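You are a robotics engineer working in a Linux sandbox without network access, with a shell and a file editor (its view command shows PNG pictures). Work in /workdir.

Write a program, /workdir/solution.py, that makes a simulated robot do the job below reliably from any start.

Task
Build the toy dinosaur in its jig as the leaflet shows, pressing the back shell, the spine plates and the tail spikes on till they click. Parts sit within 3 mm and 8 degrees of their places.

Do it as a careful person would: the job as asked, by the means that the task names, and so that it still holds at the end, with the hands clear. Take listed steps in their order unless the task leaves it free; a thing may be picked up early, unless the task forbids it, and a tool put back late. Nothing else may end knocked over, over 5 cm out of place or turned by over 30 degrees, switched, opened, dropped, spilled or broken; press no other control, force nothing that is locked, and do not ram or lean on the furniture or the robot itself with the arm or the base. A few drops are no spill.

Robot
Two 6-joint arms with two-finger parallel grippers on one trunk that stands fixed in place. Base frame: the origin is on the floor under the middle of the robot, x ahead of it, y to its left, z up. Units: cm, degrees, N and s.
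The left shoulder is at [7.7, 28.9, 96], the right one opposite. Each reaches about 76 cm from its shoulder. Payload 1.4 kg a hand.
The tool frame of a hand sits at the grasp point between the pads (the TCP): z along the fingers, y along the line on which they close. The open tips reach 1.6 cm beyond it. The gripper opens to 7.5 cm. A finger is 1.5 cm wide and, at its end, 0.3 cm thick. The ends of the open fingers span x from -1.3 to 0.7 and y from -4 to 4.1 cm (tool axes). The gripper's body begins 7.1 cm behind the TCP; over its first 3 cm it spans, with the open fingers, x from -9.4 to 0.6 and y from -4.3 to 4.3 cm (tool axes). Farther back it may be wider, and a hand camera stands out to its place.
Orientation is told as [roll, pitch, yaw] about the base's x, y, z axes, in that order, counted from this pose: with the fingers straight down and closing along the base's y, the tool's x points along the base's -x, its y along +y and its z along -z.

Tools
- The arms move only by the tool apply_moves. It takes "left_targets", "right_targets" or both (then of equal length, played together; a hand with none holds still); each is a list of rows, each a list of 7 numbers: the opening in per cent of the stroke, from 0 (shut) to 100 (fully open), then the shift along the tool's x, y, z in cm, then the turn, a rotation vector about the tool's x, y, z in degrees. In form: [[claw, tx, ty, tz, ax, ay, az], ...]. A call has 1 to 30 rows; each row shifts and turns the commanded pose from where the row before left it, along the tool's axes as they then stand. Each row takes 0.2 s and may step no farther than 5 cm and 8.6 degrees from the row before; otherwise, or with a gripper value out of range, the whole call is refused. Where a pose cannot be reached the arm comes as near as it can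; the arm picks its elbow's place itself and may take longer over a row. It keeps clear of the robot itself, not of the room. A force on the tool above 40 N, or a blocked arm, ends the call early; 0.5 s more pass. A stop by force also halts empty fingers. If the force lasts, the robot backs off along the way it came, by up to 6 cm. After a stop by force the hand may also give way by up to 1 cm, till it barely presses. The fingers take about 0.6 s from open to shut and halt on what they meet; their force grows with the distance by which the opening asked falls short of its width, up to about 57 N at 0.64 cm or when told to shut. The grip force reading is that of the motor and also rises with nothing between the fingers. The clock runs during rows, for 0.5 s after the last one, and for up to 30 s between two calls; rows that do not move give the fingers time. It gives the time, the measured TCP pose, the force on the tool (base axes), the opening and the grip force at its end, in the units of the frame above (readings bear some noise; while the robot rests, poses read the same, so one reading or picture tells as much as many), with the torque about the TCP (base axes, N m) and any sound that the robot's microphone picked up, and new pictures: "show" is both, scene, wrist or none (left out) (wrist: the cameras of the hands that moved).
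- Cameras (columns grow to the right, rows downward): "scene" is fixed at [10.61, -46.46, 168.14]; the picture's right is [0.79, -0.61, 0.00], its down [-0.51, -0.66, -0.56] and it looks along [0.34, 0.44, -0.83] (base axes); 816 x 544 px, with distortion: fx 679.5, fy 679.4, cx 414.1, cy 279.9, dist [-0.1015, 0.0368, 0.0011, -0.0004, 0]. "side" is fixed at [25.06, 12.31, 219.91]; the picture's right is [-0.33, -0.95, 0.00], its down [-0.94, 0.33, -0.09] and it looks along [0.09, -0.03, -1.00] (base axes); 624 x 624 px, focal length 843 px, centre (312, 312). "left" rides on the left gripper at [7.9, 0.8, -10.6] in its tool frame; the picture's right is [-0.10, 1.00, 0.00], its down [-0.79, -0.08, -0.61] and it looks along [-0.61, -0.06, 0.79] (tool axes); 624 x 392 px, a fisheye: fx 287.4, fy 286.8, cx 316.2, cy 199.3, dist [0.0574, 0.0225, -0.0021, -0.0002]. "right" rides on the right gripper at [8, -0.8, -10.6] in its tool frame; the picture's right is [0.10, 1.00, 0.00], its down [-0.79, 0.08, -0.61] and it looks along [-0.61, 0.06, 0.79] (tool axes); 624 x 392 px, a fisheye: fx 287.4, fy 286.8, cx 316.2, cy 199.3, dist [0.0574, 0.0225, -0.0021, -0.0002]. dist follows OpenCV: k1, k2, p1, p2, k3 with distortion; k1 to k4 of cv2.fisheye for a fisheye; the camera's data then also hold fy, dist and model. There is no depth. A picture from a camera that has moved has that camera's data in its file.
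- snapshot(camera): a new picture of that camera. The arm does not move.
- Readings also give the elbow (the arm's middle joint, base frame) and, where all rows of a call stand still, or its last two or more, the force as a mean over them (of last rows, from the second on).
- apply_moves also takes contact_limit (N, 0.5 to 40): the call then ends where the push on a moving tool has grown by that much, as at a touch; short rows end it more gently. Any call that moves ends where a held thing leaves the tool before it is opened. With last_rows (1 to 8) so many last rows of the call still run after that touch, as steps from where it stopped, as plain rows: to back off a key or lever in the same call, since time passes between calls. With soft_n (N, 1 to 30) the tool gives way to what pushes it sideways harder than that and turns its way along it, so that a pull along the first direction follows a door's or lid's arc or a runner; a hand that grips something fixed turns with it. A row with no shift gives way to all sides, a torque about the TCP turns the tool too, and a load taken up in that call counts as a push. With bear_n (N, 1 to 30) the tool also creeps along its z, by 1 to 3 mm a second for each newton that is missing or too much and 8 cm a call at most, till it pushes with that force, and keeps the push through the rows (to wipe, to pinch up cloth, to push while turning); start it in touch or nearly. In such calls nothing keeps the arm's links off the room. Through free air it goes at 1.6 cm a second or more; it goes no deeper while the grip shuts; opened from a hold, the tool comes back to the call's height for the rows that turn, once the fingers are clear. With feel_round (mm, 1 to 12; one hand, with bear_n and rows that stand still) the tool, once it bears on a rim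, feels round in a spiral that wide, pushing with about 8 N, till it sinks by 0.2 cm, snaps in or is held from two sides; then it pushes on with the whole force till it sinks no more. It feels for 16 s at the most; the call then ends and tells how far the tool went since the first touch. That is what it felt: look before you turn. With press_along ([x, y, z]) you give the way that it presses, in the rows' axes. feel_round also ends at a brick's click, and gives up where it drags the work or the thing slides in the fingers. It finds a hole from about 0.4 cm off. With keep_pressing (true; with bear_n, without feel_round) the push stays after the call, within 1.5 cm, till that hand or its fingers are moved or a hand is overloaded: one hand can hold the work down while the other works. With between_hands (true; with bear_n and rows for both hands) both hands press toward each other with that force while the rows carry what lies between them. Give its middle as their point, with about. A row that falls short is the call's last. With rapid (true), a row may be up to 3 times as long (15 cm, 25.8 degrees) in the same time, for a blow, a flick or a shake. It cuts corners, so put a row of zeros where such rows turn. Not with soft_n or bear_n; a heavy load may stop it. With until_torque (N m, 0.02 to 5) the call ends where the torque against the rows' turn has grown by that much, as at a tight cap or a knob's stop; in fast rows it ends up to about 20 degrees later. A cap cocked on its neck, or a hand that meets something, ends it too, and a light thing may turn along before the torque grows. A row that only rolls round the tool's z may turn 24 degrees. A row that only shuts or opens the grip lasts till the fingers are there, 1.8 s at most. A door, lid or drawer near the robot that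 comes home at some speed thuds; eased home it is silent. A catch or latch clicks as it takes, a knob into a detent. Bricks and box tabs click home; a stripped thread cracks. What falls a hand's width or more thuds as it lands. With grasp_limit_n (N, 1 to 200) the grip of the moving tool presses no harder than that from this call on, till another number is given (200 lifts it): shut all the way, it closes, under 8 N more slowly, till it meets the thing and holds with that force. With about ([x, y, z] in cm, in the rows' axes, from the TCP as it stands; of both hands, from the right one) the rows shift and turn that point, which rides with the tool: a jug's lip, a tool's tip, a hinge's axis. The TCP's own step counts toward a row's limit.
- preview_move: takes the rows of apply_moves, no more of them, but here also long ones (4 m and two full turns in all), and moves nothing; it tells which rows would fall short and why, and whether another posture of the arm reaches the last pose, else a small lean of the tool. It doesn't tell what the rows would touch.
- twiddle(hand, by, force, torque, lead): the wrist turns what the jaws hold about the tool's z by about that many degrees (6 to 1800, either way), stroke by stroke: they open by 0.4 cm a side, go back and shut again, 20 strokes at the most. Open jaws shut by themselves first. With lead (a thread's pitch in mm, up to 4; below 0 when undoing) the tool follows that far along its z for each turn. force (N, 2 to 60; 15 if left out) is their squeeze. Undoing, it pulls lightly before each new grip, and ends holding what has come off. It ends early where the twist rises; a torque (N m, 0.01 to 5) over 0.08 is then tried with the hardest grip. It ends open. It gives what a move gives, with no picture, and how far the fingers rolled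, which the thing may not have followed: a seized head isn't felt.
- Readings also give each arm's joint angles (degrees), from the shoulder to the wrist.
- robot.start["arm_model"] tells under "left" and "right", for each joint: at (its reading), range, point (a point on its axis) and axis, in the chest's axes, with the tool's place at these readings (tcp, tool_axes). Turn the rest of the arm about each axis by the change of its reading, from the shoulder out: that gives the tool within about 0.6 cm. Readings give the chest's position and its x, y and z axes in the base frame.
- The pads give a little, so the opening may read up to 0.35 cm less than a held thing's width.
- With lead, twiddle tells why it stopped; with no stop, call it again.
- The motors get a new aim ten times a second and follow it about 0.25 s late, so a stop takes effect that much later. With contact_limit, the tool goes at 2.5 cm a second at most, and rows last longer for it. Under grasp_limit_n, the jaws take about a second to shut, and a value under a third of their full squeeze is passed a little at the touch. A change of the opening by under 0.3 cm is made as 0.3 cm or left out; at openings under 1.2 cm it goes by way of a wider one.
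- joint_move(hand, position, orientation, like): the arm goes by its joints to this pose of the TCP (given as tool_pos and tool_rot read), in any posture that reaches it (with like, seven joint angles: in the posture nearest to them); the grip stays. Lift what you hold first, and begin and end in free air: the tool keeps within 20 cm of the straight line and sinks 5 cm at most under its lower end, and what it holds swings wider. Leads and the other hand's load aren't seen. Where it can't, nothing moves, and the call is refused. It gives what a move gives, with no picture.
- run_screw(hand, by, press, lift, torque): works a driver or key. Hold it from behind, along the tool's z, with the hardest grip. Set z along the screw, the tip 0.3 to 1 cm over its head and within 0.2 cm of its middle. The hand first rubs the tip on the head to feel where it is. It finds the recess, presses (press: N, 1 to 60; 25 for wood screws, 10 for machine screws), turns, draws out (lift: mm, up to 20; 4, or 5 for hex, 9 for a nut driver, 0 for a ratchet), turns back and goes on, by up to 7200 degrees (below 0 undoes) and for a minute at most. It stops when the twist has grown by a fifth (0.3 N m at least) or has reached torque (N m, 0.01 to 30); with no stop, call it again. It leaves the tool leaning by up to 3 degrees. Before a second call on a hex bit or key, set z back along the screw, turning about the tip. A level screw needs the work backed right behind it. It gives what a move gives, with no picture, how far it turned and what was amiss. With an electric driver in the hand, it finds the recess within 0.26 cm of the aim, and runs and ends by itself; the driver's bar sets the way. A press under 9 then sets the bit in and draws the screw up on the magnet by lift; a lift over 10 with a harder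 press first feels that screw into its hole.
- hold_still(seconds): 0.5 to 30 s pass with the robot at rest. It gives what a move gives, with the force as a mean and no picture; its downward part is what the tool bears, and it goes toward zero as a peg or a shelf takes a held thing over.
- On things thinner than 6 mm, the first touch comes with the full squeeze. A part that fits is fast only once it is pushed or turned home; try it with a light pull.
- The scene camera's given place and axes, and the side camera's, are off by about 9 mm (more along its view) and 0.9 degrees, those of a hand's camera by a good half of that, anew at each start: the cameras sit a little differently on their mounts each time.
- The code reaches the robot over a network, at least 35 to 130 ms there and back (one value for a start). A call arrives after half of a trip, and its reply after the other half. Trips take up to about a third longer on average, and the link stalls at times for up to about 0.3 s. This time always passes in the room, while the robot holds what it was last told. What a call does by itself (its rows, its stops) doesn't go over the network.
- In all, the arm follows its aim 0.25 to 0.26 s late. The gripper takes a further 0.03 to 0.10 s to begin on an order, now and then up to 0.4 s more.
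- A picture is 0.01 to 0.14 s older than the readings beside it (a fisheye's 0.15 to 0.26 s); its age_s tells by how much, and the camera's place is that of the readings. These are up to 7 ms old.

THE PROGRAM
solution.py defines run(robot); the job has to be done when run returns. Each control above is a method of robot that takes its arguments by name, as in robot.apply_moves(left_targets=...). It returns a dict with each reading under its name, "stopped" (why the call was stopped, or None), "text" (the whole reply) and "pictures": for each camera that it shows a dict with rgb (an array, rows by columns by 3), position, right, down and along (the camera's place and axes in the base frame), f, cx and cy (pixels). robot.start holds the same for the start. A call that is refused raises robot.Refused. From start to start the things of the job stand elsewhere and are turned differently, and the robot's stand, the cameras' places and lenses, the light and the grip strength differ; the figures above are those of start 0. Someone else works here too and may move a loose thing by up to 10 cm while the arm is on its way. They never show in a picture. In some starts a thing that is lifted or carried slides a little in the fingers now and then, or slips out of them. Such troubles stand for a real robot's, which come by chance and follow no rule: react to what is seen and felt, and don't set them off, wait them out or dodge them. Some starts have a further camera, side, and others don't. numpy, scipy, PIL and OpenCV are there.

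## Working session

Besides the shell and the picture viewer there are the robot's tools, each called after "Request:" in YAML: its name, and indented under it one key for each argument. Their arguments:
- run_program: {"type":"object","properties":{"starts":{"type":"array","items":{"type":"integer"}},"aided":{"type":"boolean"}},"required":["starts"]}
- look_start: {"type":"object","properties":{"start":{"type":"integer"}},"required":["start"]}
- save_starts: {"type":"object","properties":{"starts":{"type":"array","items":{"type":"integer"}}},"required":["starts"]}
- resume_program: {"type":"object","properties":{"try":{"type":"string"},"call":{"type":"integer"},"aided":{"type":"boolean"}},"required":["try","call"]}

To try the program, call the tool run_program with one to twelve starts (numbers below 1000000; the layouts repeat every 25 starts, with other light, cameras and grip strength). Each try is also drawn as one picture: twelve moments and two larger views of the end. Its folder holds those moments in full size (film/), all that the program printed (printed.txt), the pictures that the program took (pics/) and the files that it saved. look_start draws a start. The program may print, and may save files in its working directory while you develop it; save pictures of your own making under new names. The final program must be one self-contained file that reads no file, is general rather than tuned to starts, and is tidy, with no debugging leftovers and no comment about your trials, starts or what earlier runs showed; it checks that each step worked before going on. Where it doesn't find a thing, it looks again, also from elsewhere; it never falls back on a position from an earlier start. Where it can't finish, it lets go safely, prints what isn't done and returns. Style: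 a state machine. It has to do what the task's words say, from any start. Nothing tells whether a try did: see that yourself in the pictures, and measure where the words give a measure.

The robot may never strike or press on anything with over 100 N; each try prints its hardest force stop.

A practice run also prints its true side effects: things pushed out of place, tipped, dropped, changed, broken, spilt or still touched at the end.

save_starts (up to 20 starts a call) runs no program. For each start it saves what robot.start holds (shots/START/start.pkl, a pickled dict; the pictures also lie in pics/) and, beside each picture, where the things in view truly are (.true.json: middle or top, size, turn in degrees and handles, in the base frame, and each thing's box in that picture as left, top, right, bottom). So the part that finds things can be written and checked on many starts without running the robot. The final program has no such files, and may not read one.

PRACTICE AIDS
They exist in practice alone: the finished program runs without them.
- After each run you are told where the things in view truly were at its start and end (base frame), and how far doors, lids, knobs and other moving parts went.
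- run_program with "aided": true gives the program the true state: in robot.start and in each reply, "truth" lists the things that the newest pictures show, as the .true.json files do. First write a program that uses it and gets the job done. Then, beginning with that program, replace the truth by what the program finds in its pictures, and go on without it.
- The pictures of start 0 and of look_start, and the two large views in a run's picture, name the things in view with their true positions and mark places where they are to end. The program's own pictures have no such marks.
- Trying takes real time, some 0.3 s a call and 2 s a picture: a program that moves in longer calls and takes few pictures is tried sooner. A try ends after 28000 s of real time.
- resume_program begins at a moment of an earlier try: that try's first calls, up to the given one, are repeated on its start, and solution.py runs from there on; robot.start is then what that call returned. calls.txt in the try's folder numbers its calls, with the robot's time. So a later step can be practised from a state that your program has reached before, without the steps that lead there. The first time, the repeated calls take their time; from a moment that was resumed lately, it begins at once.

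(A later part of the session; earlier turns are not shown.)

```bash
cd /workdir && cat src/i_planning.py src/g_scene.py
```

```text
# ---------------------------------------------------------------- grasps and plans

# Per kind of part, the ways to pinch it: (centre, closing axis, width, spots of the pad, penalty).
# A spot of the pad is given by its x and its distance from the fingertip.
DEEP, SHALLOW = [(-0.1, 0.65)], [(0, 0.35)]
CORNERS = [(0.5, 0.2), (-0.5, 0.2)]
PINCHES = {
    "belly": [((x, 0, -0.6), Y, 5.4, DEEP, 0.15 * abs(x)) for x in (0, -1.5, 1.5)],
    "back": [((x, 0, 0.7), Y, 5.35, [(-0.1, 0.45)], 0.2 * abs(x)) for x in (0, -1, 1, -2.5, 2.5)],
    "leg": [((0.885, 0, 4.2), Y, 2.58, DEEP, 0), ((1.2, 0, 4.4), Y, 2.58, [(0, 0.6)], 0.2),
            ((0.51, 0, 4.4), X, 2.52, SHALLOW, 0.5),
            *(((0.84, 0, 3.0), rotation(Z * angle) @ X, width, DEEP, 2.0)
              for angle, width in ((0, 1.7), (30, 2.0), (-30, 2.0), (90, 2.3)))],
    "head": [((2.9, 0, 1.3), Y, 1.95, DEEP, 0), ((1.2, 0, 1.3), Y, 2.2, DEEP, 0.4),
             ((4.9, 0, 1.12), Y, 2.14, SHALLOW, 0.8), ((4.6, 0, 1.12), Z, 2.2, DEEP, 2.0)],
    "tail": [((3.0, 0, 1.1), Y, 2.1, DEEP, 0), ((5.2, 0, 0.9), Y, 1.85, DEEP, 0.4),
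             ((8.4, 0, 0.95), Y, 3.19, SHALLOW, 0.8), ((8.4, 0, 0.72), Z, 1.45, DEEP, 2.0)],
    "spike": [((0, 0, 0.82), Y, 1.2, SHALLOW, 0)],
    **{kind: [((0, 0, 1.05), Y, 0.5, DEEP, 0), ((0, 0, 0.466 * high[2]), X, 2 * high[0], SHALLOW + CORNERS, 1.5)]
       for kind in PLATES for high in [SHAPES[kind].bounds[1]]}}
# Pinches that will do only for moving a part to a better spot.
ROUGH_PINCHES = {
    "belly": [((x, 0, -0.6), Y, 5.4, DEEP, 1) for x in (-4.3, 4.3)],
    "back": [((x, 0, 0.7), Y, 5.3, [(-0.1, 0.45)], 1) for x in (-4.3, 4.3)],
    "leg": [((0.85, 0, z), rotation(Z * angle) @ X, 2.0, SHALLOW, 0.5) for z in (0.6, 1.8) for angle in (0, 45, 90, 135)]
    + [((0.6, 0, 2.85), Z, 5.7, SHALLOW, 1)],
    "head": [((6.3, 0, 0.95), Y, 1.85, SHALLOW, 1), ((1.0, 0, 1.4), Z, 2.7, DEEP, 2), ((3.2, 0, 1.25), Z, 1.85, DEEP, 1.5)],
    "tail": [((1.0, 0, 1.3), Y, 2.3, DEEP, 1), ((10.6, 0, 0.9), Y, 3.19, SHALLOW, 1), ((3.0, 0, 1.1), Z, 2.2, DEEP, 1.5)],
    "spike": [((0, 0, 0.97), Z, 3.21, SHALLOW, 0.5), ((0, 0, 1.3), Y, 1.0, SHALLOW, 1), ((0, 0, 0.2), Y, 1.2, SHALLOW, 0.3)],
    **{kind: [((0, 0, (high[2] - 0.7) / 2), Z, high[2] + 0.7, CORNERS, 1)]
       for kind in PLATES for high in [SHAPES[kind].bounds[1]]}}
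FINGER_GAP = 0.45
HOVER = 2.5
REGRASP_COST = 4.0
SNAP_FORCE = 18
MOST_GIVE = 10  # the robot stops where the command leads the tool by much more than this
# Who takes a part and how, and where it goes. If that is a site, the pose is relative to the site.
Move = collections.namedtuple("Move", "cost part arm grasp site pose")


class Grasp:
    """The tool's pose in a part's frame, and the width of the part there. A rough grasp may shift the part."""

    def __init__(self, frame, width, penalty=0.0, rough=False):
        self.frame, self.width, self.penalty, self.rough = frame, width, penalty, rough
        self.opening = min(max(width + 2 * FINGER_GAP, 1.5), STROKE)

    def turned(self, turn):
        return Grasp(turn @ self.frame, self.width, self.penalty, self.rough)


def pinching(centre, axis, spots, tilts):
    """The poses of the tool, at each tilt about the closing axis, that put a spot of the pads on a centre."""
    approach = unit(np.cross(np.cross(axis, -Z if abs(axis[2]) < 0.9 else X), axis))
    for (x, bite), y, tilt in itertools.product(spots, (axis, -axis), tilts):
        z = rotation(axis * tilt) @ approach
        yield pose(centre, np.c_[np.cross(y, z), y, z]) @ pose((-x, 0, bite - FINGERTIP)), bite


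@functools.cache
def grasps_of(kind):
    found = []
    for centre, axis, width, spots, penalty in PINCHES[kind]:
        finger = FINGER_POINTS + Y * width / 2
        points = np.vstack([finger, finger * [1, -1, 1], PALM_POINTS])
        for frame, bite in pinching(centre, axis, spots, np.arange(0, 360, 7.5)):
            if SHAPES[kind].clearance(carry(frame, points), 0).min() > -0.13:
                if width < 1.5 and frame[2, 2] < 0:
                    lowest = carry(frame, finger[finger[:, 2] > 1])[:, 2].min()
                    frame = shifted(frame, Z * max((0.1 if kind == "spike" else 0.4) - lowest, 0))
                found.append(Grasp(frame, width, penalty + 2 * max(0.3 - bite, 0)))
    return found


def rough_grasps(part, fineness):
    """Grasps of a lying part whose closing axis is askew, so that the part turns as the fingers shut."""
    found, ground = [], carry(part.pose, part.shape.corners)[:, 2].min()
    for centre, axis, width, spots, penalty in PINCHES[part.name] + ROUGH_PINCHES[part.name]:
        centre, lengthwise, axis = carry(part.pose, centre), width > 2.8 and abs(axis[2]) > 0.9, part.pose[:3, :3] @ axis
        yaws = np.linspace(-12, 12, 2 * fineness + 1) if lengthwise else np.linspace(-32, 32, 4 * fineness + 1)
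        for yaw, skew in itertools.product(yaws, np.linspace(-22, 22, 4 * fineness + 1)):
            closing = rotation(Z * (heading(axis) + yaw)) @ rotation(Y * skew) @ X
            askew = min(angle_between(closing, axis), angle_between(closing, -axis))
            if askew < 40:
                span = width + 0.45 * (width * (1 / np.cos(np.radians(askew)) - 1) + 1.5 * np.tan(np.radians(abs(yaw))))
                tips = np.vstack(mirrored([(PAD_EDGE, span / 2 + FINGER_GAP + 0.36, FINGERTIP)]))
                for tool, bite in pinching(centre, closing, spots, np.linspace(-50, 50, 10 * fineness + 1)):
                    lift = max(ground + 0.1 - carry(tool, tips)[:, 2].min(), 0)
                    if lift < bite + 0.1:
                        found.append(Grasp(inverse(part.pose) @ shifted(tool, Z * lift), span,
                                           penalty + (askew / 22) ** 2 + 4 * lift + 0.5, rough=True))
    return found


def make_pokes():
    """The poses in which the shut fingers rest across the back shell's middle slot; if they lean, on their corner."""
    top, pokes = pose(Z * SHAPES["back"].bounds[1, 2]), []
    for yaw, pitch in itertools.product([*range(45, 136, 15), *range(225, 316, 15)], range(-40, 41, 10)):
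        tool = turned(Z * yaw) @ turned(Y * pitch) @ DOWN
        pokes.append(Grasp(top @ tool @ pose(X * PAD_EDGE * np.sign(tool[2, 0].round(3)) - Z * FINGERTIP), 0))
    return pokes


def way_up(tool):
    """The steepest way out that lies in the plane of the pads."""
    return unit(Z - tool[2, 1] * tool[:3, 1])


def sunk_depth(part, frame, tool):
    """How far the fingertips reach below the top of the part."""
    return carry(frame, part.shape.corners)[:, 2].max() - carry(tool, FINGER_POINTS)[:, 2].min()


def hover_height(part, frame, grasp, site):
    """How far above its place the hand stands clear, with or without the part."""
    return max(sunk_depth(part, frame, frame @ grasp.frame), 0 if site is None else ENTRIES[part.name].clear) + HOVER


def alike(tools, tool):
    """Which of the poses are much like this one."""
    return (np.linalg.norm(tools[:, :3, 3] - tool[:3, 3], axis=1) < 1.5) & ((tools * tool)[:, :3, :3].sum((1, 2)) > 2.85)


def thinned(items, most):
    return items[::1 + len(items) // most]


class Planner:
    """Finds the hand and the grasp that take a part to a site, by way of other places if need be.

    Costs come as tables with a row per arm and a column per grasp; inf marks what can't be done.
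    """

    def __init__(self, scene, arms, part, grasps):
        self.scene, self.arms, self.part, self.grasps = scene, arms, part, grasps
        self.is_held = any(arm.held is part for arm in arms)

    def costs(self, frame, site=None, among=True, most_skew=25):
        """The cost of holding the part at a pose."""
        tools = frame @ np.array([grasp.frame for grasp in self.grasps])
        lean = np.degrees(np.arccos(np.clip(-tools[:, 2, 2], -1, 1)))
        skew = np.degrees(np.arcsin(np.abs(tools[:, 2, 1]) - 1e-9))
        allowed = among & np.tile((lean < 62) & (skew < most_skew), (2, 1))
        costs = np.where(allowed, (lean / 45) ** 2 + (2 * skew / most_skew) ** 2, np.inf)
        spare = site is not None and site.kind != self.part.name
        if site is not None and site.rolls:
            costs += [1 if spare else 10 * (grasp.width > 1) for grasp in self.grasps]
        bodies = self.scene.bodies(self.part) + [Body(self.part.shape, frame)]
        for arm, cost in zip(self.arms, costs):
            cost += 3 * sum(alike(tools, tool) for culprit, tool in self.scene.flops if culprit is arm) ** 2
            for height in (0, 1):
                live = np.nonzero(np.isfinite(cost))[0]
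                if len(live):
                    frames = tools[live]
                    for tool, k in zip(frames, live if height else []):
                        tool[:3, 3] += way_up(tool) * hover_height(self.part, frame, self.grasps[k], site)
                    angles, awkward = reach(arm, frames, self.scene)
                    cost[live] += awkward * (1.5 - height)
                    if site is not None and site.snaps and not (spare or height or self.part.name == "back"):
                        cost[live] += np.maximum(arm.give(angles) * SNAP_FORCE - MOST_GIVE, 0)
            for k in np.nonzero(np.isfinite(cost))[0]:
                grasp = self.grasps[k]
                tight = self.tightness(arm, tools[k], grasp, bodies)
                if np.isinf(tight) and spare and grasp.width > 1:  # a plate may be let go before it is quite down
                    tight = 6 + self.tightness(arm, shifted(tools[k], 0.3 * Z), grasp, bodies)
                cost[k] += grasp.penalty + tight
        return costs

    def tightness(self, arm, tool, grasp, bodies):
        """The cost of the little room that the hand has at a grasp and on the way out of it."""
        points, needs = hand_points(arm, grasp.opening)
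        lifts = way_up(tool) * np.array([0, 0.6, 1.3, 2.2, 3.4, 5])[:, None, None]
        thin = self.part.name in ("spike", *PLATES)  # the fingertips may come down on the ground round these
        gap = room(carry(tool, points) + lifts + 0.07 * thin * Z, needs, bodies, 0.35).min()
        if gap < -0.04:
            return np.inf
        shut = carry(tool, hand_points(arm, grasp.width * (grasp.width > 1))[0]) + lifts[:3]
        others = room(shut, needs, [body for body in bodies[:-1] if body.name not in ("mat", "jig")], 0.6, -np.inf).min()
        blind = share_in_sight(bodies[-1], carry(tool, arm.mount[:3, 3]), [*bodies[:-1], arm.beam]) < 0.2
        return np.inf if others < 0.03 else 2 * (1 - gap / 0.35) ** 2 + 5 * (1 - others / 0.6) ** 2 + 3 * blind

    def poses_in(self, site):
        return [site.pose @ turn for turn in twins(self.part.name)]

    def on_mat(self, attitude, near, margin):
        """The poses of the part, turned about the vertical from an attitude, on free spots of the mat, nearest first."""
        shape = self.part.shape
        lying = pose(rot=attitude) @ pose(-shape.centre)
        lying = shifted(lying, -Z * carry(lying, shape.corners)[:, 2].min())
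        spots = np.array(list(itertools.product((-13, -10.5, -2, 4, 10), range(-44, 36, 4), [0])))
        found, others = [], [body for body in self.scene.bodies(self.part) if body.name != "mat"]
        for spot in spots[np.argsort(np.linalg.norm(spots - near, axis=1))]:
            frames = np.array([pose(spot, rotation(Z * yaw)) @ lying for yaw in range(0, 360, 30)])
            skins = carry(frames, shape.skin[::3])
            inside = (skins[..., :2] - margin > MAT_EDGES[::2]) & (skins[..., :2] + margin < MAT_EDGES[1::2])
            found += list(frames[inside.all((1, 2)) & (room(skins, np.zeros(1), others, margin, -np.inf) >= margin)])
        return found

    def stops(self, target):
        """(site, pose) of the places where the part may be set down the right way up, the nearest first."""
        if self.part.name in PLATES:
            spare = [site for site in self.scene.sites if site.takes(self.part.name) and site.kind != self.part.name]
            return [(site, frame) for site in spare for frame in self.poses_in(site)]
        down = RESTS[self.part.name][0] + 0.035 * Z * (self.part.name == "spike")  # dropping its tip would rock it over
        upright = rotation(turn_onto(unit(down), -Z))
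        return [(None, frame) for frame in self.on_mat(upright, (self.part.centre + 2 * target.pose[:3, 3]) / 3, 1.0)]

    def move(self, costs, site, frame, more=0.0):
        arm, grasp = np.unravel_index(np.argmin(costs), costs.shape)
        return Move(costs.min() + more, self.part, self.arms[arm], self.grasps[grasp], site,
                    frame if site is None else inverse(site.pose) @ frame)

    def ends(self, target):
        """The cost of holding the part in the target, for each of its poses there."""
        return np.array([self.costs(frame, target) for frame in self.poses_in(target)])

    def plan(self, target, start, ends, direct=True):
        """The first move of the cheapest way with one stop at most, given the cost of taking the part up."""
        end = ends.min(0)
        best = cheapest(self.move(start + costs, target, frame, 0 if direct else np.inf)
                        for costs, frame in zip(ends, self.poses_in(target)))
        least = start.min() + end.min() + REGRASP_COST
        if best.cost > least + 1:
            among, tried = (start < start.min() + 3) | (end < end.min() + 3), 0
            for site, frame in self.stops(target):
                costs = self.costs(frame, site, among)
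                best = cheapest([best, self.move(start + costs, site, frame, (costs + end).min() + REGRASP_COST)])
                tried += 1 if best.cost < least + 8 else 0.1
                if tried > 40:
                    break
        return best

    def roughened(self, start):
        """A planner that knows rough grasps too, and the cost of taking the part up by its grasps."""
        if self.part.site is not None or self.is_held:
            return self, start
        for fineness in (1, 2):
            rough = Planner(self.scene, self.arms, self.part, rough_grasps(self.part, fineness))
            costs = np.hstack([start, rough.costs(self.part.pose)])
            if np.isfinite(costs).any():
                break
        return Planner(self.scene, self.arms, self.part, self.grasps + rough.grasps), costs

    def handiest(self, start, bias=0):
        """A planner for the best few grasps, and the cost of taking the part up by them."""
        best = np.unique(np.argsort(start + bias, axis=1)[:, :12])
        return Planner(self.scene, self.arms, self.part, [self.grasps[k] for k in best]), start[:, best]

    def detour(self, target, start, ends):
        """The move to a place from which there is a plan; failing that, one that tips the part toward upright."""
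        rough, rough_start = self.roughened(start)
        mover, start = rough.handiest(rough_start)
        if not np.isfinite(start).any():
            return mover.move(start, None, self.part.pose)
        stops, onward = thinned(self.stops(target), 60), ends.min(0)
< truncated lines 258-276 >
...ength(turn) > 150:
            turn = 180 * unit(attitude[:, 0] * [1, 1, 0])
        leans = np.array([angle_between(grasp.frame[:3, 2], down) for grasp in self.grasps])
        mover, start = self.handiest(start, (leans / 15) ** 2)
        best = mover.move(start + np.inf, None, self.part.pose)
        for leeway, angle in itertools.product((0.4, 1.0), range(int(min(length(turn), 100)), -7, -7)):
            for frame in self.on_mat(rotation(unit(turn) * angle) @ attitude, np.zeros(3), 2.0)[:300:7]:
                costs = start + mover.costs(shifted(frame, Z * leeway), None, np.isfinite(start), 55)
                best = cheapest([best, mover.move(costs, None, frame, 50)])
            if np.isfinite(best.cost):
                break
        return best


def cheapest(moves):
    return min(moves, key=lambda move: move.cost)


def next_move(scene, arms, parts, target):
    """The first move toward filling a site with one of these parts. Its cost is inf if there is none."""
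    planners = [Planner(scene, arms, part, grasps_of(part.name)) for part in parts]
    ends = planners[0].ends(target)
    starts = [(planner, planner.costs(planner.part.pose, planner.part.site)) for planner in planners]
    starts.sort(key=lambda pair: min((pair[1] + ends).min(), pair[1].min() + REGRASP_COST + 10))
    for method, (planner, start) in itertools.product((Planner.plan, Planner.detour), starts):
        move = method(planner, target, start, ends)
        if np.isfinite(move.cost):
            break
    return move


# ---------------------------------------------------------------- the scene

ROUND_ABOUT = np.array([0 * X, -X, Y, X, -Y])


def neutral_balance(rgb):
    """The colour cast of a picture, judged by its nearly grey parts."""
    rgb = rgb[::3, ::3].reshape(-1, 3).astype(float)
    colours, cast = chroma(rgb[(rgb.mean(1) > 90) & (rgb.mean(1) < 235)]), np.zeros(2)
    for radius in (0.2, 0.12, 0.07, 0.05):
        near = np.linalg.norm(colours - cast, axis=1) < radius
        if near.sum() > 50:
            cast = np.median(colours[near], 0)
    return cast


def rough_jig_position(pictures, bench):
    """Where the jig's origin lies in the base frame, roughly, by the colours of mat and jig."""
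    cell, height = 0.5, 72.8
    ground = flat(np.mgrid[0:90:cell, -95:95:cell].reshape(2, -1).T, height)
    patch = flat(np.mgrid[-22:22:cell, -54:46:cell].reshape(2, -1).T, 0)
    painted = first_hit(bench, 500 * Z, unit(patch - 500 * Z))[1].reshape(88, 200)
    score = 0
    for picture in pictures:
        view = View(picture, camera_pose(picture), neutral_balance(picture["rgb"]))
        pixels = view.project(ground).reshape(180, 380, 2)
        colours = view.sample(pixels)
        seen = view.contains(pixels) & (colours.mean(2) > 70)
        for paint, weight in ((MAT, 1), (BLUE, 3)):
            match = ((paint_match(colours, paint) - 0.3) * seen).astype(np.float32)
            score += weight * cv2.matchTemplate(match, (painted == paint) - np.float32(0.3), cv2.TM_CCORR)
    x, y = np.unravel_index(np.argmax(score), score.shape)
    return np.array([x * cell + 22, y * cell - 95 + 54, height])


def leaflet_pose(views):
    """The pose that puts the leaflet's dark picture, seen from above, where the views show it."""
    def on_page(*rows):
        spots = np.vstack([np.linspace(*row) for row in rows])
        return np.c_[0.5 * spots[:, 1], -spots[:, 0], 0.866 * spots[:, 1]]

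    dark = on_page(((1.5, 2.8), (18.7, 2.8), 8), ((1.5, 7.5), (18.7, 7.5), 8), ((-16.8, 5.9), (-4.5, 2.6), 5),
                   ((1.4, 4), (1.4, 6.5), 3), ((18.8, 4), (18.8, 6.5), 3))
    light = on_page(((1.5, 1.8), (18.7, 1.8), 8), ((1.5, 8.5), (18.7, 8.5), 8), ((-16.8, 4.4), (-6, 1.8), 5),
                    ((0.4, 4), (0.4, 6.5), 3), ((19.8, 4), (19.8, 6.5), 3))
    shades = [np.where(v.open_pixels, np.log(v.image.mean(2) + 10), np.nan).astype(np.float32) for v in views]
    best = np.array([22.0, 0, 0])
    for span in ((9, 14, 12), (1, 1.2, 2)):
        tries = best + np.array(list(itertools.product(*map(np.linspace, -np.array(span), span, (25, 31, 11)))))
        frames = np.array([pose((x, y, TABLE_Z), rotation(Z * yaw)) for x, y, yaw in tries])
        score = 0
        for view, shade in zip(views, shades):
            a, b = (cv2.remap(shade, view.project(carry(frames, points)).astype(np.float32), None,
                              cv2.INTER_NEAREST, borderValue=np.nan) for points in (light, dark))
            score += np.nansum(np.clip(a - b, -0.5, 0.5), axis=1)
        best = tries[np.argmax(score)]
    return frames[np.argmax(score)] if score.max() > 12 else None


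class Scene:
    """What is known of the table and the things on it."""

    def __init__(self):
        self.bench = make_bench()
        self.leaflet = Body(make_leaflet((4.5, 6, 0)), pose((20, -2, TABLE_Z)), "leaflet")
        self.fixtures = [self.leaflet, WALL, TRAY]
        self.parts, self.last_seen = [], []
        self.flops = []  # (arm, pose of its tool) where something has gone wrong
        self.steps = make_steps()
        self.sites = [*itertools.chain(*self.steps), *make_rack_slots()]

    def bodies(self, *without):
        return [*self.bench, *self.fixtures, *(part for part in self.parts if part not in without)]

    def missing(self):
        return [kind for kind, count in COUNTS.items() if sum(part.name == kind for part in self.parts) < count]

    def overlaps(self, part):
        skin = carry(part.pose, part.shape.skin)
        return any(other.shape.clearance(carry(inverse(other.pose), skin), 0).min() < -0.35
                   for other in self.bodies(part) if other is not self.bench[1])

    def ground(self, points):
        """The height of the table or the bench under each point."""
        eye = 2000 * Z
        rays = unit(np.atleast_2d(points) - eye)
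        return np.maximum(eye[2] + rays[:, 2] * first_hit(self.bench, eye, rays)[0], TABLE_Z).round(1)

    def resting(self, part, downs=None):
        """The nearest poses in which a part lies flat, one for each level under it."""
        down = max((part.pose[:3, :3] @ unit(d) for d in downs or RESTS[part.name]), key=lambda d: -d[2])
        frame = twisted(part.pose, np.r_[0, 0, 0, turn_onto(down, -Z)], part.centre)
        skin, bottom = carry(frame, part.shape.skin), carry(frame, part.shape.corners)[:, 2].min()
        return [shifted(frame, Z * (h - bottom)) for h in np.unique(self.ground(skin[skin[:, 2] < bottom + 0.5]))]

    def nearest_rest(self, part, downs=None):
        return min(self.resting(part, downs), key=lambda frame: length(twist_between(frame, part.pose, part.pivot)[:3]))

    def seems_flat(self, part):
        """Whether a loose part is near a flat pose; it has to be nearer where it might lean on a step."""
        rest = self.nearest_rest(part)
        skin, twist = carry(rest, part.shape.skin), twist_between(part.pose, rest, part.pivot)
        steps = np.ptp(self.ground(skin[skin[:, 2] < skin[:, 2].min() + 1.2])) > 0
        return abs(twist[2]) < 0.3 and length(twist[3:]) < (3.5 if steps else 9)

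    def measure(self, part, views, reaches=(8, 4), most=150):
        """Fits a loose part to the views. Returns how well they bear that out."""
        pairs, bodies, rests = [(v, part) for v in views if v.faces(part)], self.bodies(), self.resting(part)
        part.prior = (blend(rests[0], rests[-1], 0.5), stiffness([1, 1, 0.5 if len(rests) > 1 else 0.2], [5, 5, 15]))
        outlines = fit(pairs, [part], bodies, reaches, most)
        part.lies_flat = self.seems_flat(part)
        if part.lies_flat:
            part.prior = (self.nearest_rest(part), stiffness([1, 1, 0.015], [0.4, 0.4, 15]))
            outlines = fit(pairs, [part], bodies, (5, 3), most)
        return support(outlines)

    def locate(self, view, bodies):
        """Fits the view to the bench. Returns how well the picture bears that out."""
        pairs, start = [(view, body) for body in self.bench], view.pose
        spread = np.sqrt(np.diag(np.linalg.inv(view.prior[1])))
        if spread.max() < 0.5:
            quality = support(fit(pairs, [view], bodies, (8, 4)))
            if quality > 0.45:
                return quality
        lost = spread[:3].max() > 1.2
        for shift in ROUND_ABOUT if lost else ROUND_ABOUT[:1]:
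            view.pose = shifted(start, 3 * shift)
            pan_onto(view, self.bench, bodies, 20 if shift.any() else 50)
            quality = (least_support if lost else support)(fit(pairs, [view], bodies, (20, 10, 5, 4)))
            if quality > 0.45:
                break
        return quality

    def expectation(self, part, view):
        """The prior of a part's pose. Its height and tilt follow from what it rests on; a low view can't tell its range."""
        if part.site is not None:
            seat = part.site.pose if part.name in ("spike", *PLATES) else rolled(part.site.ideal, part.roll)
            return seat, stiffness(*PLAY[part.name])
        if part.lies_flat:
            sight = unit(part.centre - view.eye)
            spread = [0.4 * sight[2] ** 2 + 0.01, 0.4, 0.015]
            return self.nearest_rest(part), stiffness(spread, [0.4, 0.4, 5], rotation(Z * heading(sight)))
        return part.pose, stiffness([0.3, 0.3, 0.08], 3)

    def track(self, part, view, bodies):
        """Fits a known part, with all that is fast on it, to a view. It may have slid in its place, or rolled."""
        starts, fits, reaches = [part.pose], [], (10, 5)
        part.lies_flat = part.site is None and (part.lies_flat or self.seems_flat(part))
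        if part.name == "spike" and part.lies_flat:
            rests = [self.nearest_rest(part, [down]) for down in RESTS[part.name]]
            starts += [rest @ pose(Y * roll) for rest in rests for roll in (0, -0.6, 0.6)]
        if part.site is not None:
            starts, reaches = [shifted(self.expectation(part, view)[0], Y * slide) for slide in (0, -0.2, 0.2)], (6, 4)
            if part.name in ("head", "tail"):
                starts += [rolled(part.site.ideal, angle) for angle in (0, -15, 15, -32, 32) if angle != part.roll]
        pairs, favoured = [(view, other) for other in self.parts if other.root is part], 1 if part.site is None else 3
        for k, part.pose in enumerate(starts):
            if k < favoured or part.site is None or max(found[0] for found in fits) < 0.85:
                part.prior = self.expectation(part, view)
                outlines = fit(pairs, [part], bodies, reaches)
                quality, contour = support(outlines), sum(len(outline) * outline.spacing for outline in outlines)
                bias = (0.08 if part.site is None else 0.03 + 4 / (contour + 10)) * (k < favoured)
                fits.append((quality + bias, quality, contour, part.pose, part.prior))
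        _, part.quality, part.contour, part.pose, part.prior = max(fits, key=lambda found: found[0])

    def refine(self, view, parts, bodies):
        """Fits these parts, those that they sit on, and the view itself."""
        hosts = [part.site.host.part for part in parts if part.root is part and part.site and part.site.host]
        before = {part.root: part.root.pose for part in (*hosts, *parts)}
        for part in before:
            self.track(part, view, bodies)
            if part.quality < 0.35:
                part.pose = before[part]
        seen = [part for part in before if part.quality >= 0.35]
        if seen:
            pairs = [(view, body) for body in self.bench + [part for part in self.parts if part.root in seen]]
            view.quality = support(fit(pairs, [view, *seen], bodies, (4, 3)))
        return before  # dev

    def has_moved(self, part, view, motion):
        """Whether a part, with all that is fast on it, fits a view better if it has moved like this."""
        before, pairs = part.pose, [(view, other) for other in self.parts if other.root is part]
        part.pose = motion @ before
        part.prior = (part.pose, stiffness([0.4, 0.4, 0.25], 6))
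        quality = support(fit(pairs, [part], self.bodies(), (12, 6, 4)))
        note('  lifted? %.2f %.2f' % (part.quality, quality), show(twist_between(before, part.pose, part.pivot)))  # dev
        moved = quality > part.quality + 0.05 and part.centre[2] > carry(before, part.shape.centre)[2] + 0.4
        part.pose = before
        return moved

    def look(self, arm, *parts):
        """Takes a picture, and corrects by it the poses of the hand and of these parts."""
        view, bodies = arm.view(), self.bodies() + gripper(arm.partner.pose, arm.partner.width)
        view.quality = self.locate(view, bodies)
        self.before = {part: part.pose for part in self.parts}  # dev
        self.refine(view, parts, bodies)
        prior = arm.pose  # dev
        if view.quality > 0.45:
            arm.calibration.learn(view.pose @ inverse(arm.mount), view.covariance)
        view.pose = arm.pose @ arm.mount
        belief(self, arm)  # dev
        note(' look#%d %.2f' % (pictures(), view.quality), show(twist_between(prior, arm.pose)), *('| %s %.2f %s' % (p.name, p.quality, show(twist_between(f, p.pose, p.pivot))) for p, f in self.before.items() if p in parts and p.root is p or p.root is p and p is not arm.held and np.abs(p.pose - f).max() > 1e-6))  # dev
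        return view

    def forget(self, part):
        self.last_seen.append(part.centre * [1, 1, 0])
        part.move_to(part.pose)
        self.parts.remove(part)

    def is_gone(self, view, part):
        """Whether a view plainly shows that a part is not where it was."""
        pixels = np.argwhere(cv2.erode(view.covered_by([part]), np.ones((3, 3))) & view.open_pixels)[:, ::-1]
        if len(pixels) < 60 or unit(view.eye - part.centre)[2] < 0.35:
            return False
        pixels = pixels[::len(pixels) // 200 + 1]
        free = first_hit([part, *self.bodies(part), *view.screens], view.eye, view.rays(pixels))[2] == 0
        colours = view.sample(pixels[None])[0, free]
        return free.mean() > 0.7 and np.maximum(paint_match(colours, part.paint), burnt(colours)).mean() < 0.2

    def review(self, view, *without):
        """Forgets the loose parts that have been moved. Returns whether there were any."""
        gone = [part for part in self.parts
                if part not in without and not part.fixed and view.faces(part, 35) and self.is_gone(view, part)]
        for part in gone:
            note('GONE', part.name, part.centre)  # dev
            self.forget(part)
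        return bool(gone)

    def balance_colours(self, arm, view):
        """Sets a camera's colour balance by the mat in one of its pictures."""
        points = flat(np.mgrid[-16:15:1.5, -46:38:1.5].reshape(2, -1).T)
        pixels = view.project(points)
        seen = view.contains(pixels) & (first_hit(self.bench + view.blockers, view.eye, unit(points - view.eye))[1] == MAT)
        arm.balance = arm.balance + np.median(chroma(view.sample(pixels[None, seen])[0]), 0) - MAT_CHROMA
```

```bash
cd /workdir && sed -n 252,282p src/i_planning.py; cat src/b2_leaflet.py; cat dev/fin.py | head -40; cd dev; python3 fin.py 043 2>&1 | cut -c1-220 | head -40
```

```text
        """The move to a place from which there is a plan; failing that, one that tips the part toward upright."""
        rough, rough_start = self.roughened(start)
        mover, start = rough.handiest(rough_start)
        if not np.isfinite(start).any():
            return mover.move(start, None, self.part.pose)
        stops, onward = thinned(self.stops(target), 60), ends.min(0)
        tables = [self.costs(frame, site) for site, frame in stops]
        for costs in tables:
            onward = np.minimum(onward, costs + (costs + ends.min(0)).min() + REGRASP_COST)
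        if self.part.site is None and not self.is_held:
            stops += [(None, frame) for frame in self.on_mat(self.part.pose[:3, :3], target.pose[:3, 3], 2.0)[:480:5]]
        moves = [mover.move(start + np.inf, None, self.part.pose)]
        for site, frame in stops:
            costs = start + mover.costs(frame, site, np.isfinite(start))
            if np.isfinite(costs).any():
                rest = (self.costs(frame, site, np.isfinite(onward)) + onward).min()
                moves.append(mover.move(costs, site, frame, rest + REGRASP_COST))
        best = cheapest(moves)
        return best if np.isfinite(best.cost) else rough.tumble(rough_start)

    def tumble(self, start):
        """The move that lets the part go on the mat, as nearly upright as the hand can turn it."""
        attitude, down = self.part.pose[:3, :3], RESTS[self.part.name][0]
        turn = turn_onto(attitude @ down, -Z)
        if length(turn) > 150:
            turn = 180 * unit(attitude[:, 0] * [1, 1, 0])
        leans = np.array([angle_between(grasp.frame[:3, 2], down) for grasp in self.grasps])
        mover, start = self.handiest(start, (leans / 15) ** 2)
        best = mover.move(start + np.inf, None, self.part.pose)
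        for leeway, angle in itertools.product((0.4, 1.0), range(int(min(length(turn), 100)), -7, -7)):
            for frame in self.on_mat(rotation(unit(turn) * angle) @ attitude, np.zeros(3), 2.0)[:300:7]:


# ---------------------------------------------------------------- what the leaflet shows

# Per kind of part, how it goes home: the point of it that has to be steered, the height over its seat at which
# it is clear of everything there, by how much it stands off along its own x below that, the heights at which
# it meets a rim, and the height and the sideways miss under which it has surely gone in.
Entry = collections.namedtuple("Entry", "key clear aside gates inside leeway", defaults=[0.45])
ENTRIES = {"belly": Entry((0, 0, -2), 1.5, 0, (0.6,), 0.4),
           "leg": Entry((-0.3, 0, 4.35), 4.9, 0.6, (1.15,), 0.55),
           "head": Entry((-0.3, 0, 1.05), 1.7, 0.5, (1.4,), 0.6),
           "tail": Entry((-0.3, 0, 1.05), 1.7, 0.5, (1.4,), 0.6),
           "back": Entry((0, 0, -0.6), 2.0, 0, (0.95, 0.62), 0.42),
           "spike": Entry((0, 0, -0.63), 0.63, 0, (0.65,), 0.33, 0.35),
           **{kind: Entry((0, 0, -0.7), 0.7, 0, (0.72,), 0.36, 0.35) for kind in PLATES}}
# Per kind of part, by how much it may be shifted and turned as it sits in its place, along and about the jig's axes.
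PLAY = {"belly": ([0.08, 0.15, 0.01], [0.4, 1, 1]), "back": ([0.1, 0.17, 0.08], [0.7, 1.5, 1]),
        "leg": ([0.15, 0.18, 0.02], [2, 1.5, 2.5]), "head": ([0.15, 0.18, 0.02], [0.7, 4, 2.5]),
        "tail": ([0.15, 0.18, 0.02], [0.7, 4, 2.5]), **{kind: ([0.12, 0.12, 0.05], 2.5) for kind in ("spike", *PLATES)}}


class Site:
    """A place for a part: on the bench, or on the part that sits in another site."""

    def __init__(self, name, kind, host, position, yaw=0, snaps=False):
        self.name, self.kind, self.host, self.snaps = name, kind, host, snaps
        self.local = pose(position, rotation(Z * yaw))
        self.part, self.done = None, False

    @property
    def pose(self):
        if self.host is None:
            return self.local
        return (self.host.pose if self.host.part is None else self.host.part.pose) @ self.local

    @property
    def ideal(self):
        """The pose that it has if every part under it sits just where it should."""
        return self.local if self.host is None else self.host.ideal @ self.local

    @property
    def rolls(self):
        """Whether a push at its side would roll the part that it is on."""
        return self.host is not None and self.host.kind in ("head", "tail") and self.kind in PLATES

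    def takes(self, kind):
        """Whether a part of this kind can be put here now. Any plate stands in any slot."""
        fits = kind == self.kind or kind in PLATES and self.kind in (None, *PLATES)
        return fits and self.part is None and (self.host is None or self.host.done)


def make_steps():
    """The leaflet's steps, each a list of sites that may be filled in any order."""
    small, medium, large = PLATES
    belly = Site("belly shell", "belly", None, (0, 0, 5.87), 90)
    legs = [Site("leg", "leg", belly, (x, 2.75 * side, -4.87), 90 * side) for x in (3.2, -3.2) for side in (1, -1)]
    head = Site("head", "head", belly, (6.85, 0, -1.67))
    tail = Site("tail", "tail", belly, (-6.85, 0, -1.67), 180)
    back = Site("back shell", "back", belly, (0, 0, 0), snaps=True)
    ridge = [Site(kind + " on the back", kind, back, (x, 0, z), snaps=True)
             for (x, z), kind in zip(BACK_SLOTS, (small, medium, large, medium, small))]
    ends = [Site(f"{kind} on the {host.name}", kind, host, (x, 0, z), snaps=True)
            for (x, z), kind, host in zip([NECK_SLOT, *TAIL_SLOTS], (small, medium, small), (head, tail, tail))]
    spikes = [Site("tail spike", "spike", tail, hole, snaps=True) for hole in CLUB_HOLES]
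    return [[belly], legs, [head, tail], [back], ridge, ends, spikes]


def make_rack_slots():
    return [Site("rack", None, None, (x, -25.76 - 5 * k, 1.2), 90) for x in (5, 10.5) for k in range(4)]
# fin.py RUN : last truth of each part relative to its ideal place (mm, deg)
from bt import *
for f in sorted(glob.glob('/workdir/runs/%s*/log.txt'%sys.argv[1])):
    run=f.split('/')[3]
    if 'is built' not in open(f.replace('log.txt','printed.txt')).read(): continue
    T=truths(run); ns=sorted(T)[-2:]; o=[run[-3:]]
    for step in make_steps()[:6]:
        for s in step:
            m=[m for n in ns if (m:=match(T[n],s.kind,s.ideal)) and length(m[0])<1.5]
            if not m: o.append(s.kind[:2]+'?'); continue
            m=m[-1]; o.append('%s(%.0f,%.0f,%.0f%s%s)'%(s.kind[:2],*(-10*m[0]+0.01),' y%.0f'%m[1] if abs(m[1])>2.5 else '',' t%d'%m[3] if m[3]>2 else ''))
    print(*o)
t73 be(1,1,-1) le(2,1,-0 y4) le(0,1,1) le(2,2,1 y4) le(0,1,-0) he(1,1,1) ta(2,0,0) ba(1,1,0) sm(1,-0,1) me(1,1,1) la(1,1,1) me(1,1,1) sm(1,1,1) sm(1,-0,0) me(2,0,0) sm(2,0,1)
t74 be(-1,-1,-1) le(1,-0,1) le(-1,-1,1) le(-0,-0,1) le(-2,-1,-0) he(0,-1,1) ta(1,-1,0) ba(-1,-1,0) sm(0,-1,1) me(0,-1,1) la(-1,-1,1) me(-1,-1,1) sm(-1,-1,1) sm(0,-2,0) me(0,-1,0) sm(0,-1,1)
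t75 be(0,2,-1) le(1,1,-0) le(-1,1,1) le(1,1,-0) le(0,1,1) he(0,1,1) ta(2,1,0) ba(0,2,0) sm(0,2,1) me(0,2,1) la(0,2,1) me(0,2,1) sm(0,2,1) sm(0,1,0) me(1,2,0) sm(2,2,1)
t76 be(0,-0,-1) le(1,-0,-0) le(-1,1,1) le(2,-0,-0) le(0,1,-0) he(0,-0,1) ta(2,0,0) ba(0,-0,0) sm(0,-0,1) me(0,-0,1) la(0,-0,1) me(1,-0,1) sm(1,-0,1) sm(0,-1,0) me(1,0,0) sm(1,0,1)
t77 be(0,-0,-1) le(1,-0,1) le(-1,-1,1) le(1,-0,1) le(-1,-1,1) he(1,-0,1) ta(0,-1,0) ba(0,-0,0) sm(0,-0,1) me(0,-0,1) la(0,-0,1) me(0,-0,1) sm(0,-0,1) sm(1,-0,0 y3) me(0,0,0) sm(0,-1,1)
t78 be(1,1,-1) le(1,-0,-0) le(0,-0,1) le(2,-0,-0) le(0,-0,1) he(1,-0,1) ta(2,0,0) ba(1,1,0) sm(0,1,1) me(0,1,1) la(1,1,1) me(1,1,1) sm(1,1,1) sm(1,-0,0) me(2,1,0) sm(2,1,1)
t81 be(1,2,-1) le(1,2,-0) le(-1,2,1) le(1,3,-0 y7) le(0,3,1 y-4) he(1,2,1) ta(1,2,0) ba(1,2,0) sm(0,2,1) me(0,2,1) la(0,2,1) me(1,2,1) sm(1,2,1) sm(1,2,1) me(1,2,0) sm(1,2,1)
t83 be(1,2,-1) le(1,2,-0) le(0,2,-0) le(2,2,-0) le(0,2,1) he(1,2,1) ta(1,0,0) ba(1,2,0) sm(1,2,1) me(1,2,1) la(1,2,1) me(1,2,1) sm(1,2,1) sm(1,2,0) me(1,0,0) sm(1,0,1)
t84 be(1,2,-1) le(1,2,-0) le(0,2,1) le(2,2,-0) le(0,2,1) he(1,2,1) ta(2,2,0) ba(1,2,0) sm(0,2,1) me(0,2,1) la(1,2,1) me(1,2,1) sm(1,2,1) sm(1,2,1) me(2,2,0) sm(2,2,1)
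```

```bash
cd /workdir && cat src/h_finding.py; sed -n '/^class Part/,/^def /p' src/b1_models.py src/c_fitting.py src/b2_leaflet.py | head -70; cat dev/rep.py
```

```text
# ---------------------------------------------------------------- finding parts

class Search:
    """Explains the coloured patches in some views by the parts that are still missing."""

    def __init__(self, scene, views):
        self.scene, self.views = scene, views
        self.backdrops = {view: self.backdrop(view) for view in views}
        self.evidence = functools.cache(self.evidence)

    def backdrop(self, view):
        """Masks of where a view shows the table's working area, the white things on it, and the mat."""
        rays = view.rays(np.mgrid[1:view.size[0]:3, 1:view.size[1]:3].T.reshape(-1, 2))
        _, paint, which = first_hit([self.scene.leaflet, *self.scene.bench], view.eye, rays)
        x, y, _ = (view.eye + rays * (2 - view.eye[2]) / np.minimum(rays[:, 2:], -1e-3)).T
        x0, x1, y0, y1 = TABLE_EDGES
        masks = (x < x0) | (x > x1) | (y < y0) | (y > y1) | (which == 0), paint == WHITE, paint == MAT
        away, white, mat = (cv2.dilate(cv2.resize(np.uint8(mask).reshape(-1, (view.size[0] + 1) // 3), tuple(view.size)),
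                                       np.ones((5, 5))) > 0 for mask in masks)
        return view.open_pixels & ~away, white, mat

    def evidence(self, view, paint):
        """Per pixel: 1 if it shows the paint and no known part does, -1 if surely not, else 0."""
        area, white, mat = self.backdrops[view]
        shows = view.paints == paint
        if paint == CREAM:
            shows |= (view.paints == GLARE) & mat & ~white
        shows = cv2.morphologyEx(np.uint8(shows), cv2.MORPH_OPEN, np.ones((3, 3))) > 0
        parts = [part for part in self.scene.parts if part.pose is not None and view.faces(part, 200)]
        known = cv2.dilate(view.covered_by([part for part in parts if part.paint == paint]), np.ones((5, 5))) > 0
        hidden = white | (view.covered_by(parts) > 0) | (view.paints == GLARE)
        if paint == CREAM:
            hidden |= mat & (view.paints != MAT)
        if paint == YELLOW:
            hidden |= burnt(view.image) > 0.8
        return np.select([~area | known, shows, hidden], [0, 1, 0], -1).astype(np.float32)

    def patches(self, paint, least_area):
        """(view, pixel, area in square cm) of the unexplained patches of a paint, the plainest first."""
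        found = []
        for view in self.views:
            evidence = self.evidence(view, paint)
            count, labels, stats, middles = cv2.connectedComponentsWithStats(np.uint8(evidence > 0))
            cut = np.bincount(labels[cv2.erode(np.abs(evidence), np.ones((3, 3))) == 0], minlength=count)
            for size, middle, cut_off in list(zip(stats[:, 4], middles, cut))[1:]:
                distance = length(view.on_level(middle, 1) - view.eye)
                area = size * (distance / view.focal[0]) ** 2
                if size > 25 and distance < 50 and least_area < area < 160:
                    found.append((distance * (1 + 0.5 * cut_off / size ** 0.5), view, middle, area))
        return [patch[1:] for patch in sorted(found, key=lambda patch: patch[0])]

    def guesses(self, view, pixel, kind):
        """(score, pose) of a part's resting poses whose silhouette best fits a patch."""
        shape, ground = SHAPES[kind], self.scene.ground(view.on_level(pixel, 1))[0]
        zoom = min(1, 16 * length(view.on_level(pixel, 1) - view.eye) / (shape.radius * view.focal[0]))
        warp = np.c_[np.eye(2) * zoom, 36 - pixel * zoom]
        evidence = cv2.warpAffine(cv2.GaussianBlur(self.evidence(view, shape.paints[0]), (0, 0), 0.4 / zoom), warp, (73, 73))
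        found = []
        for down in RESTS[kind]:
            lying = turned(turn_onto(down, -Z)) @ pose(-shape.centre)
            height = ground - carry(lying, shape.corners)[:, 2].min()
            frames = np.array([turned(Z * yaw) @ lying for yaw in range(0, 360, 15)])
            silhouettes = (view.project(carry(frames, shape.corners) + view.on_level(pixel, height)) - pixel) * zoom + 23
            for frame, corners in zip(frames, silhouettes):
                inside = fill_silhouette(np.zeros((47, 47), np.float32), shape, corners)
                template = 1.7 * inside - 0.7 * cv2.dilate(inside, np.ones((5, 5)))
                _, score, _, spot = cv2.minMaxLoc(cv2.matchTemplate(evidence, template, cv2.TM_CCORR))
                centre = view.on_level(pixel + (np.array(spot) - 13) / zoom, height)
                found.append((score / np.abs(template).sum(), shifted(frame, centre)))
        return found

    def agreement(self, part):
        """How far the part's silhouette shows its paint in all the views, from -1 to 1."""
        total = weight = 0
        for view in self.views:
            if view.faces(part):
                inside = self.evidence(view, part.paint)[cv2.erode(view.covered_by([part]), np.ones((3, 3))) > 0]
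                total, weight = total + inside.sum(), weight + np.abs(inside).sum() + 0.05 * len(inside)
        return total / max(weight, 20)

    def rated(self, part, view):
        """(score, part) after a fit to one view and then to all. In doubt, a part stands the right way up."""
        self.scene.measure(part, [view], (8, 4))
        quality = self.scene.measure(part, self.views, (10, 5))
        return min(quality + 0.2, 1) * self.agreement(part) + 0.3 * (quality - 0.8) + 0.03 * (part.pose[2, 2] > 0.9), part

    def candidates(self, view, pixel, kinds):
        """(score, part) for the likeliest explanations of a patch."""
        tried, found = [], []
        ranked = sorted(((score, kind, frame) for kind in kinds for score, frame in self.guesses(view, pixel, kind)),
                        key=lambda guess: -guess[0])
        for score, kind, frame in ranked:
            if score < max(0.25, ranked[0][0] - 0.15) or len(found) == 8:
                break
            if not any(kind == other and mismatch(kind, frame, done)[1] < 25 for other, done in tried):
                tried.append((kind, frame))
                found.append(self.rated(Part(kind, frame), view))
        for _, part in sorted(found, key=lambda candidate: -candidate[0])[:1]:
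            if RESTS[part.name][0][2] < 0 and part.pose[2, 2] < 0.9:
                upright = pose(part.centre, rotation(Z * heading(part.pose[:3, 0]))) @ pose(-part.shape.centre)
                found.append(self.rated(Part(part.name, upright), view))
        return found

    def seated(self):
        """Adds the parts that stand in a site, as the plates do in their rack."""
        for site in self.scene.sites:
            parts = [Part(kind, site.pose) for kind in self.scene.missing() if site.takes(kind)]
            part = max(parts, key=self.agreement, default=None)
            if part is None or self.agreement(part) < 0.3:
                continue
            part.prior, views = (site.pose, stiffness(*PLAY[part.name])), [v for v in self.views if v.faces(part)]
            quality = support(fit([(view, part) for view in views], [part], [*self.scene.bodies(), part], (6, 4)))
            note('  seated', part.name, '%.2f' % quality)  # dev
            if quality > 0.28 and self.agreement(part) > 0.6:
                part.move_to(site.pose, site)
                self.scene.parts.append(part)
                self.evidence.cache_clear()

    def run(self):
        """Adds the parts that are found to the scene, the surest first, and returns the loose ones."""
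        self.seated()
        added, studied = [], {}
        for bar, paint in itertools.product((0.75, 0.6, 0.4), (GREEN, TEAL, YELLOW, ORANGE, RED, CREAM)):
            while kinds := [kind for kind in self.scene.missing() if SHAPES[kind].paints[0] == paint]:
                part = self.best(kinds, bar, studied)
                if part is None:
                    break
                self.scene.parts.append(part)
                self.evidence.cache_clear()
                added.append(part)
        return added

    def best(self, kinds, bar, studied):
        """A part of one of these kinds that explains some patch with a score over the bar."""
        for view, pixel, area in self.patches(SHAPES[kinds[0]].paints[0], 0.4):
            fitting = [kind for kind in kinds if 0.12 < area / SHAPES[kind].radius ** 2 < 6]
            key = view, *pixel, *fitting
            if key not in studied:
                studied[key] = self.candidates(view, pixel, fitting) if fitting else []
            for score, part in sorted(studied[key], key=lambda candidate: -candidate[0]):
                if score > bar and self.agreement(part) > bar and not self.scene.overlaps(part):
                    part.score = score; part.rivals = [(p.name, round(s, 2)) for s, p in studied[key] if p is not part and (p.name != part.name or mismatch(p.name, p.pose, part.pose)[1] > 20)]  # dev
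                    return part
        return None
class Part(Body):
    """A piece of the toy. It lies loose, is held, or sits in a site."""

    def __init__(self, kind, frame):
        self.site = None
        super().__init__(SHAPES[kind], frame, kind)
        self.paint = self.shape.paints[0]
        self.lies_flat = False
        self.quality = self.contour = 0.0  # how well it was last seen, and how many pixels of its outline

    @property
    def fixed(self):
        return self.site is not None and self.site.done

    @property
    def root(self):
        return self.site.host.part.root if self.fixed and self.site.snaps else self

    @property
    def roll(self):
        """By how much a head or a tail has rolled in its place, if that can be told from none."""
        if self.site is None or self.name not in ("head", "tail"):
            return 0
        angle = rotation_vector(self.site.ideal[:3, :3].T @ self.pose[:3, :3])[0]
        return angle * (abs(angle) > 6)

    @property
    def pose(self):
        return self.own_pose if self.root is self else self.site.pose

    @pose.setter
    def pose(self, frame):
        self.own_pose = frame

    def move_to(self, frame, site=None, home=False):
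        if self.site is not None:
            self.site.part, self.site.done = None, False
        self.pose, self.site, self.lies_flat = frame, site, False
        if site is not None:
            site.part, site.done = self, home


# ---------------------------------------------------------------- pictures and fitting

LENS_CIRCLE = 345
EDGE_SWELL = np.array([0.3, 0.5])
MODEL_ERROR = 0.02


class View:
    """One picture of a hand camera, with the camera's pose in the world."""

    def __init__(self, picture, frame, balance=(0.0, 0.0)):
        rgb = picture["rgb"].astype(np.float32)
        balanced = (rgb + 10) * np.exp(-np.insert(balance, 1, 0.0)).astype(np.float32) - 10
        self.image = balanced + np.maximum(rgb - balanced, 0) * np.clip((rgb - 225) / 30, 0, 1)
        self.focal = np.array([picture["f"], picture.get("fy", picture["f"])])
        self.middle = np.array([picture["cx"], picture["cy"]])
        self.bend = np.r_[picture["dist"][3::-1], 1.0]
        self.size = np.array(self.image.shape[1::-1])
        self.pose = frame
        self.pivot = np.array([0.0, 0.0, 13.0])
        self.prior = None
        self.riders, self.screens = [], []
        self.trust = 1.0

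    @property
    def eye(self):
        return self.pose[:3, 3]

from lib import *
def replies(run):
    f=open(glob.glob(f'/workdir/runs/{run}/replies.pkl')[0],'rb'); st=pickle.load(f); out=[]
    while True:
        try: out.append(pickle.load(f))
        except EOFError: return st,out
def picture(out,n):
    p=dict(list(out[n-1][2]['pictures'].values())[0]); p['rgb']=cv2.imdecode(p['rgb'],1); return p
def joint_history(run,side):
    st,out=replies(run); ch=Chain(st,side); cmd=None; H=[]
    for i,(name,kw,r) in enumerate(out):
        if isinstance(r,str): continue
        q=ch.solve(read_pose(r,side),np.array(r[side+'_joint angles'])[MOTORS])[0]
        if name=='joint_move' and kw['hand']==side:
            ro,pi,ya=kw['orientation']; cmd=pose(kw['position'],rotation(Z*ya)@rotation(Y*pi)@rotation(X*ro))@DOWN; n=1
        elif side+'_targets' in kw and cmd is not None:
            n=0
            for row in kw[side+'_targets']: cmd=cmd@pose(row[1:4],rotation(row[4:])); n+=any(abs(v)>0 for v in row[1:])
        else: continue
        H.append((i+1,n,ch.solve(cmd,q)[0],q,r))
    return ch,H
import io
def state(run,n,name=None):
    class L(pickle.Unpickler):
        def persistent_load(s,p): return None if p[0]=='robot' else globals()[p[1]] if p[0]=='class' else SHAPES[p[1]] if p[0]=='shape' else p[1]
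    f=open(f'/workdir/runs/{run}/states.pkl','rb'); best=None
    while True:
        try: s=pickle.load(f)
        except EOFError: break
        if s[0]<=n and name in(None,s[2]): best=s
    b=L(io.BytesIO(best[3])).load()
    for p in b.scene.parts+[x for x in [b.move and b.move.part] if x]:
        if 'pose' in p.__dict__: p.own_pose=p.__dict__.pop('pose')
    return b
def view_at(b,out,n):
    r=out[n-1][2]; side=list(r['pictures'])[0]; arm=[a for a in b.arms if a.side==side][0]; arm.read(r)
    v=View(picture(out,n),arm.pose@arm.mount,arm.balance); v.pivot=inverse(arm.mount)[:3,3]; v.riders=gripper(inverse(arm.mount),arm.width); v.prior=(v.pose,np.linalg.inv(arm.calibration.doubt()))
    return arm,v
if __name__=='__main__':
    from plot import grid
    st,out=replies(sys.argv[1]); ims=[picture(out,int(n))['rgb'][:,:,::-1] for n in sys.argv[2:]]
    cv2.imwrite('/workdir/v/a.png',grid(ims,min(len(ims),2 if len(ims)<5 else 3)))
```

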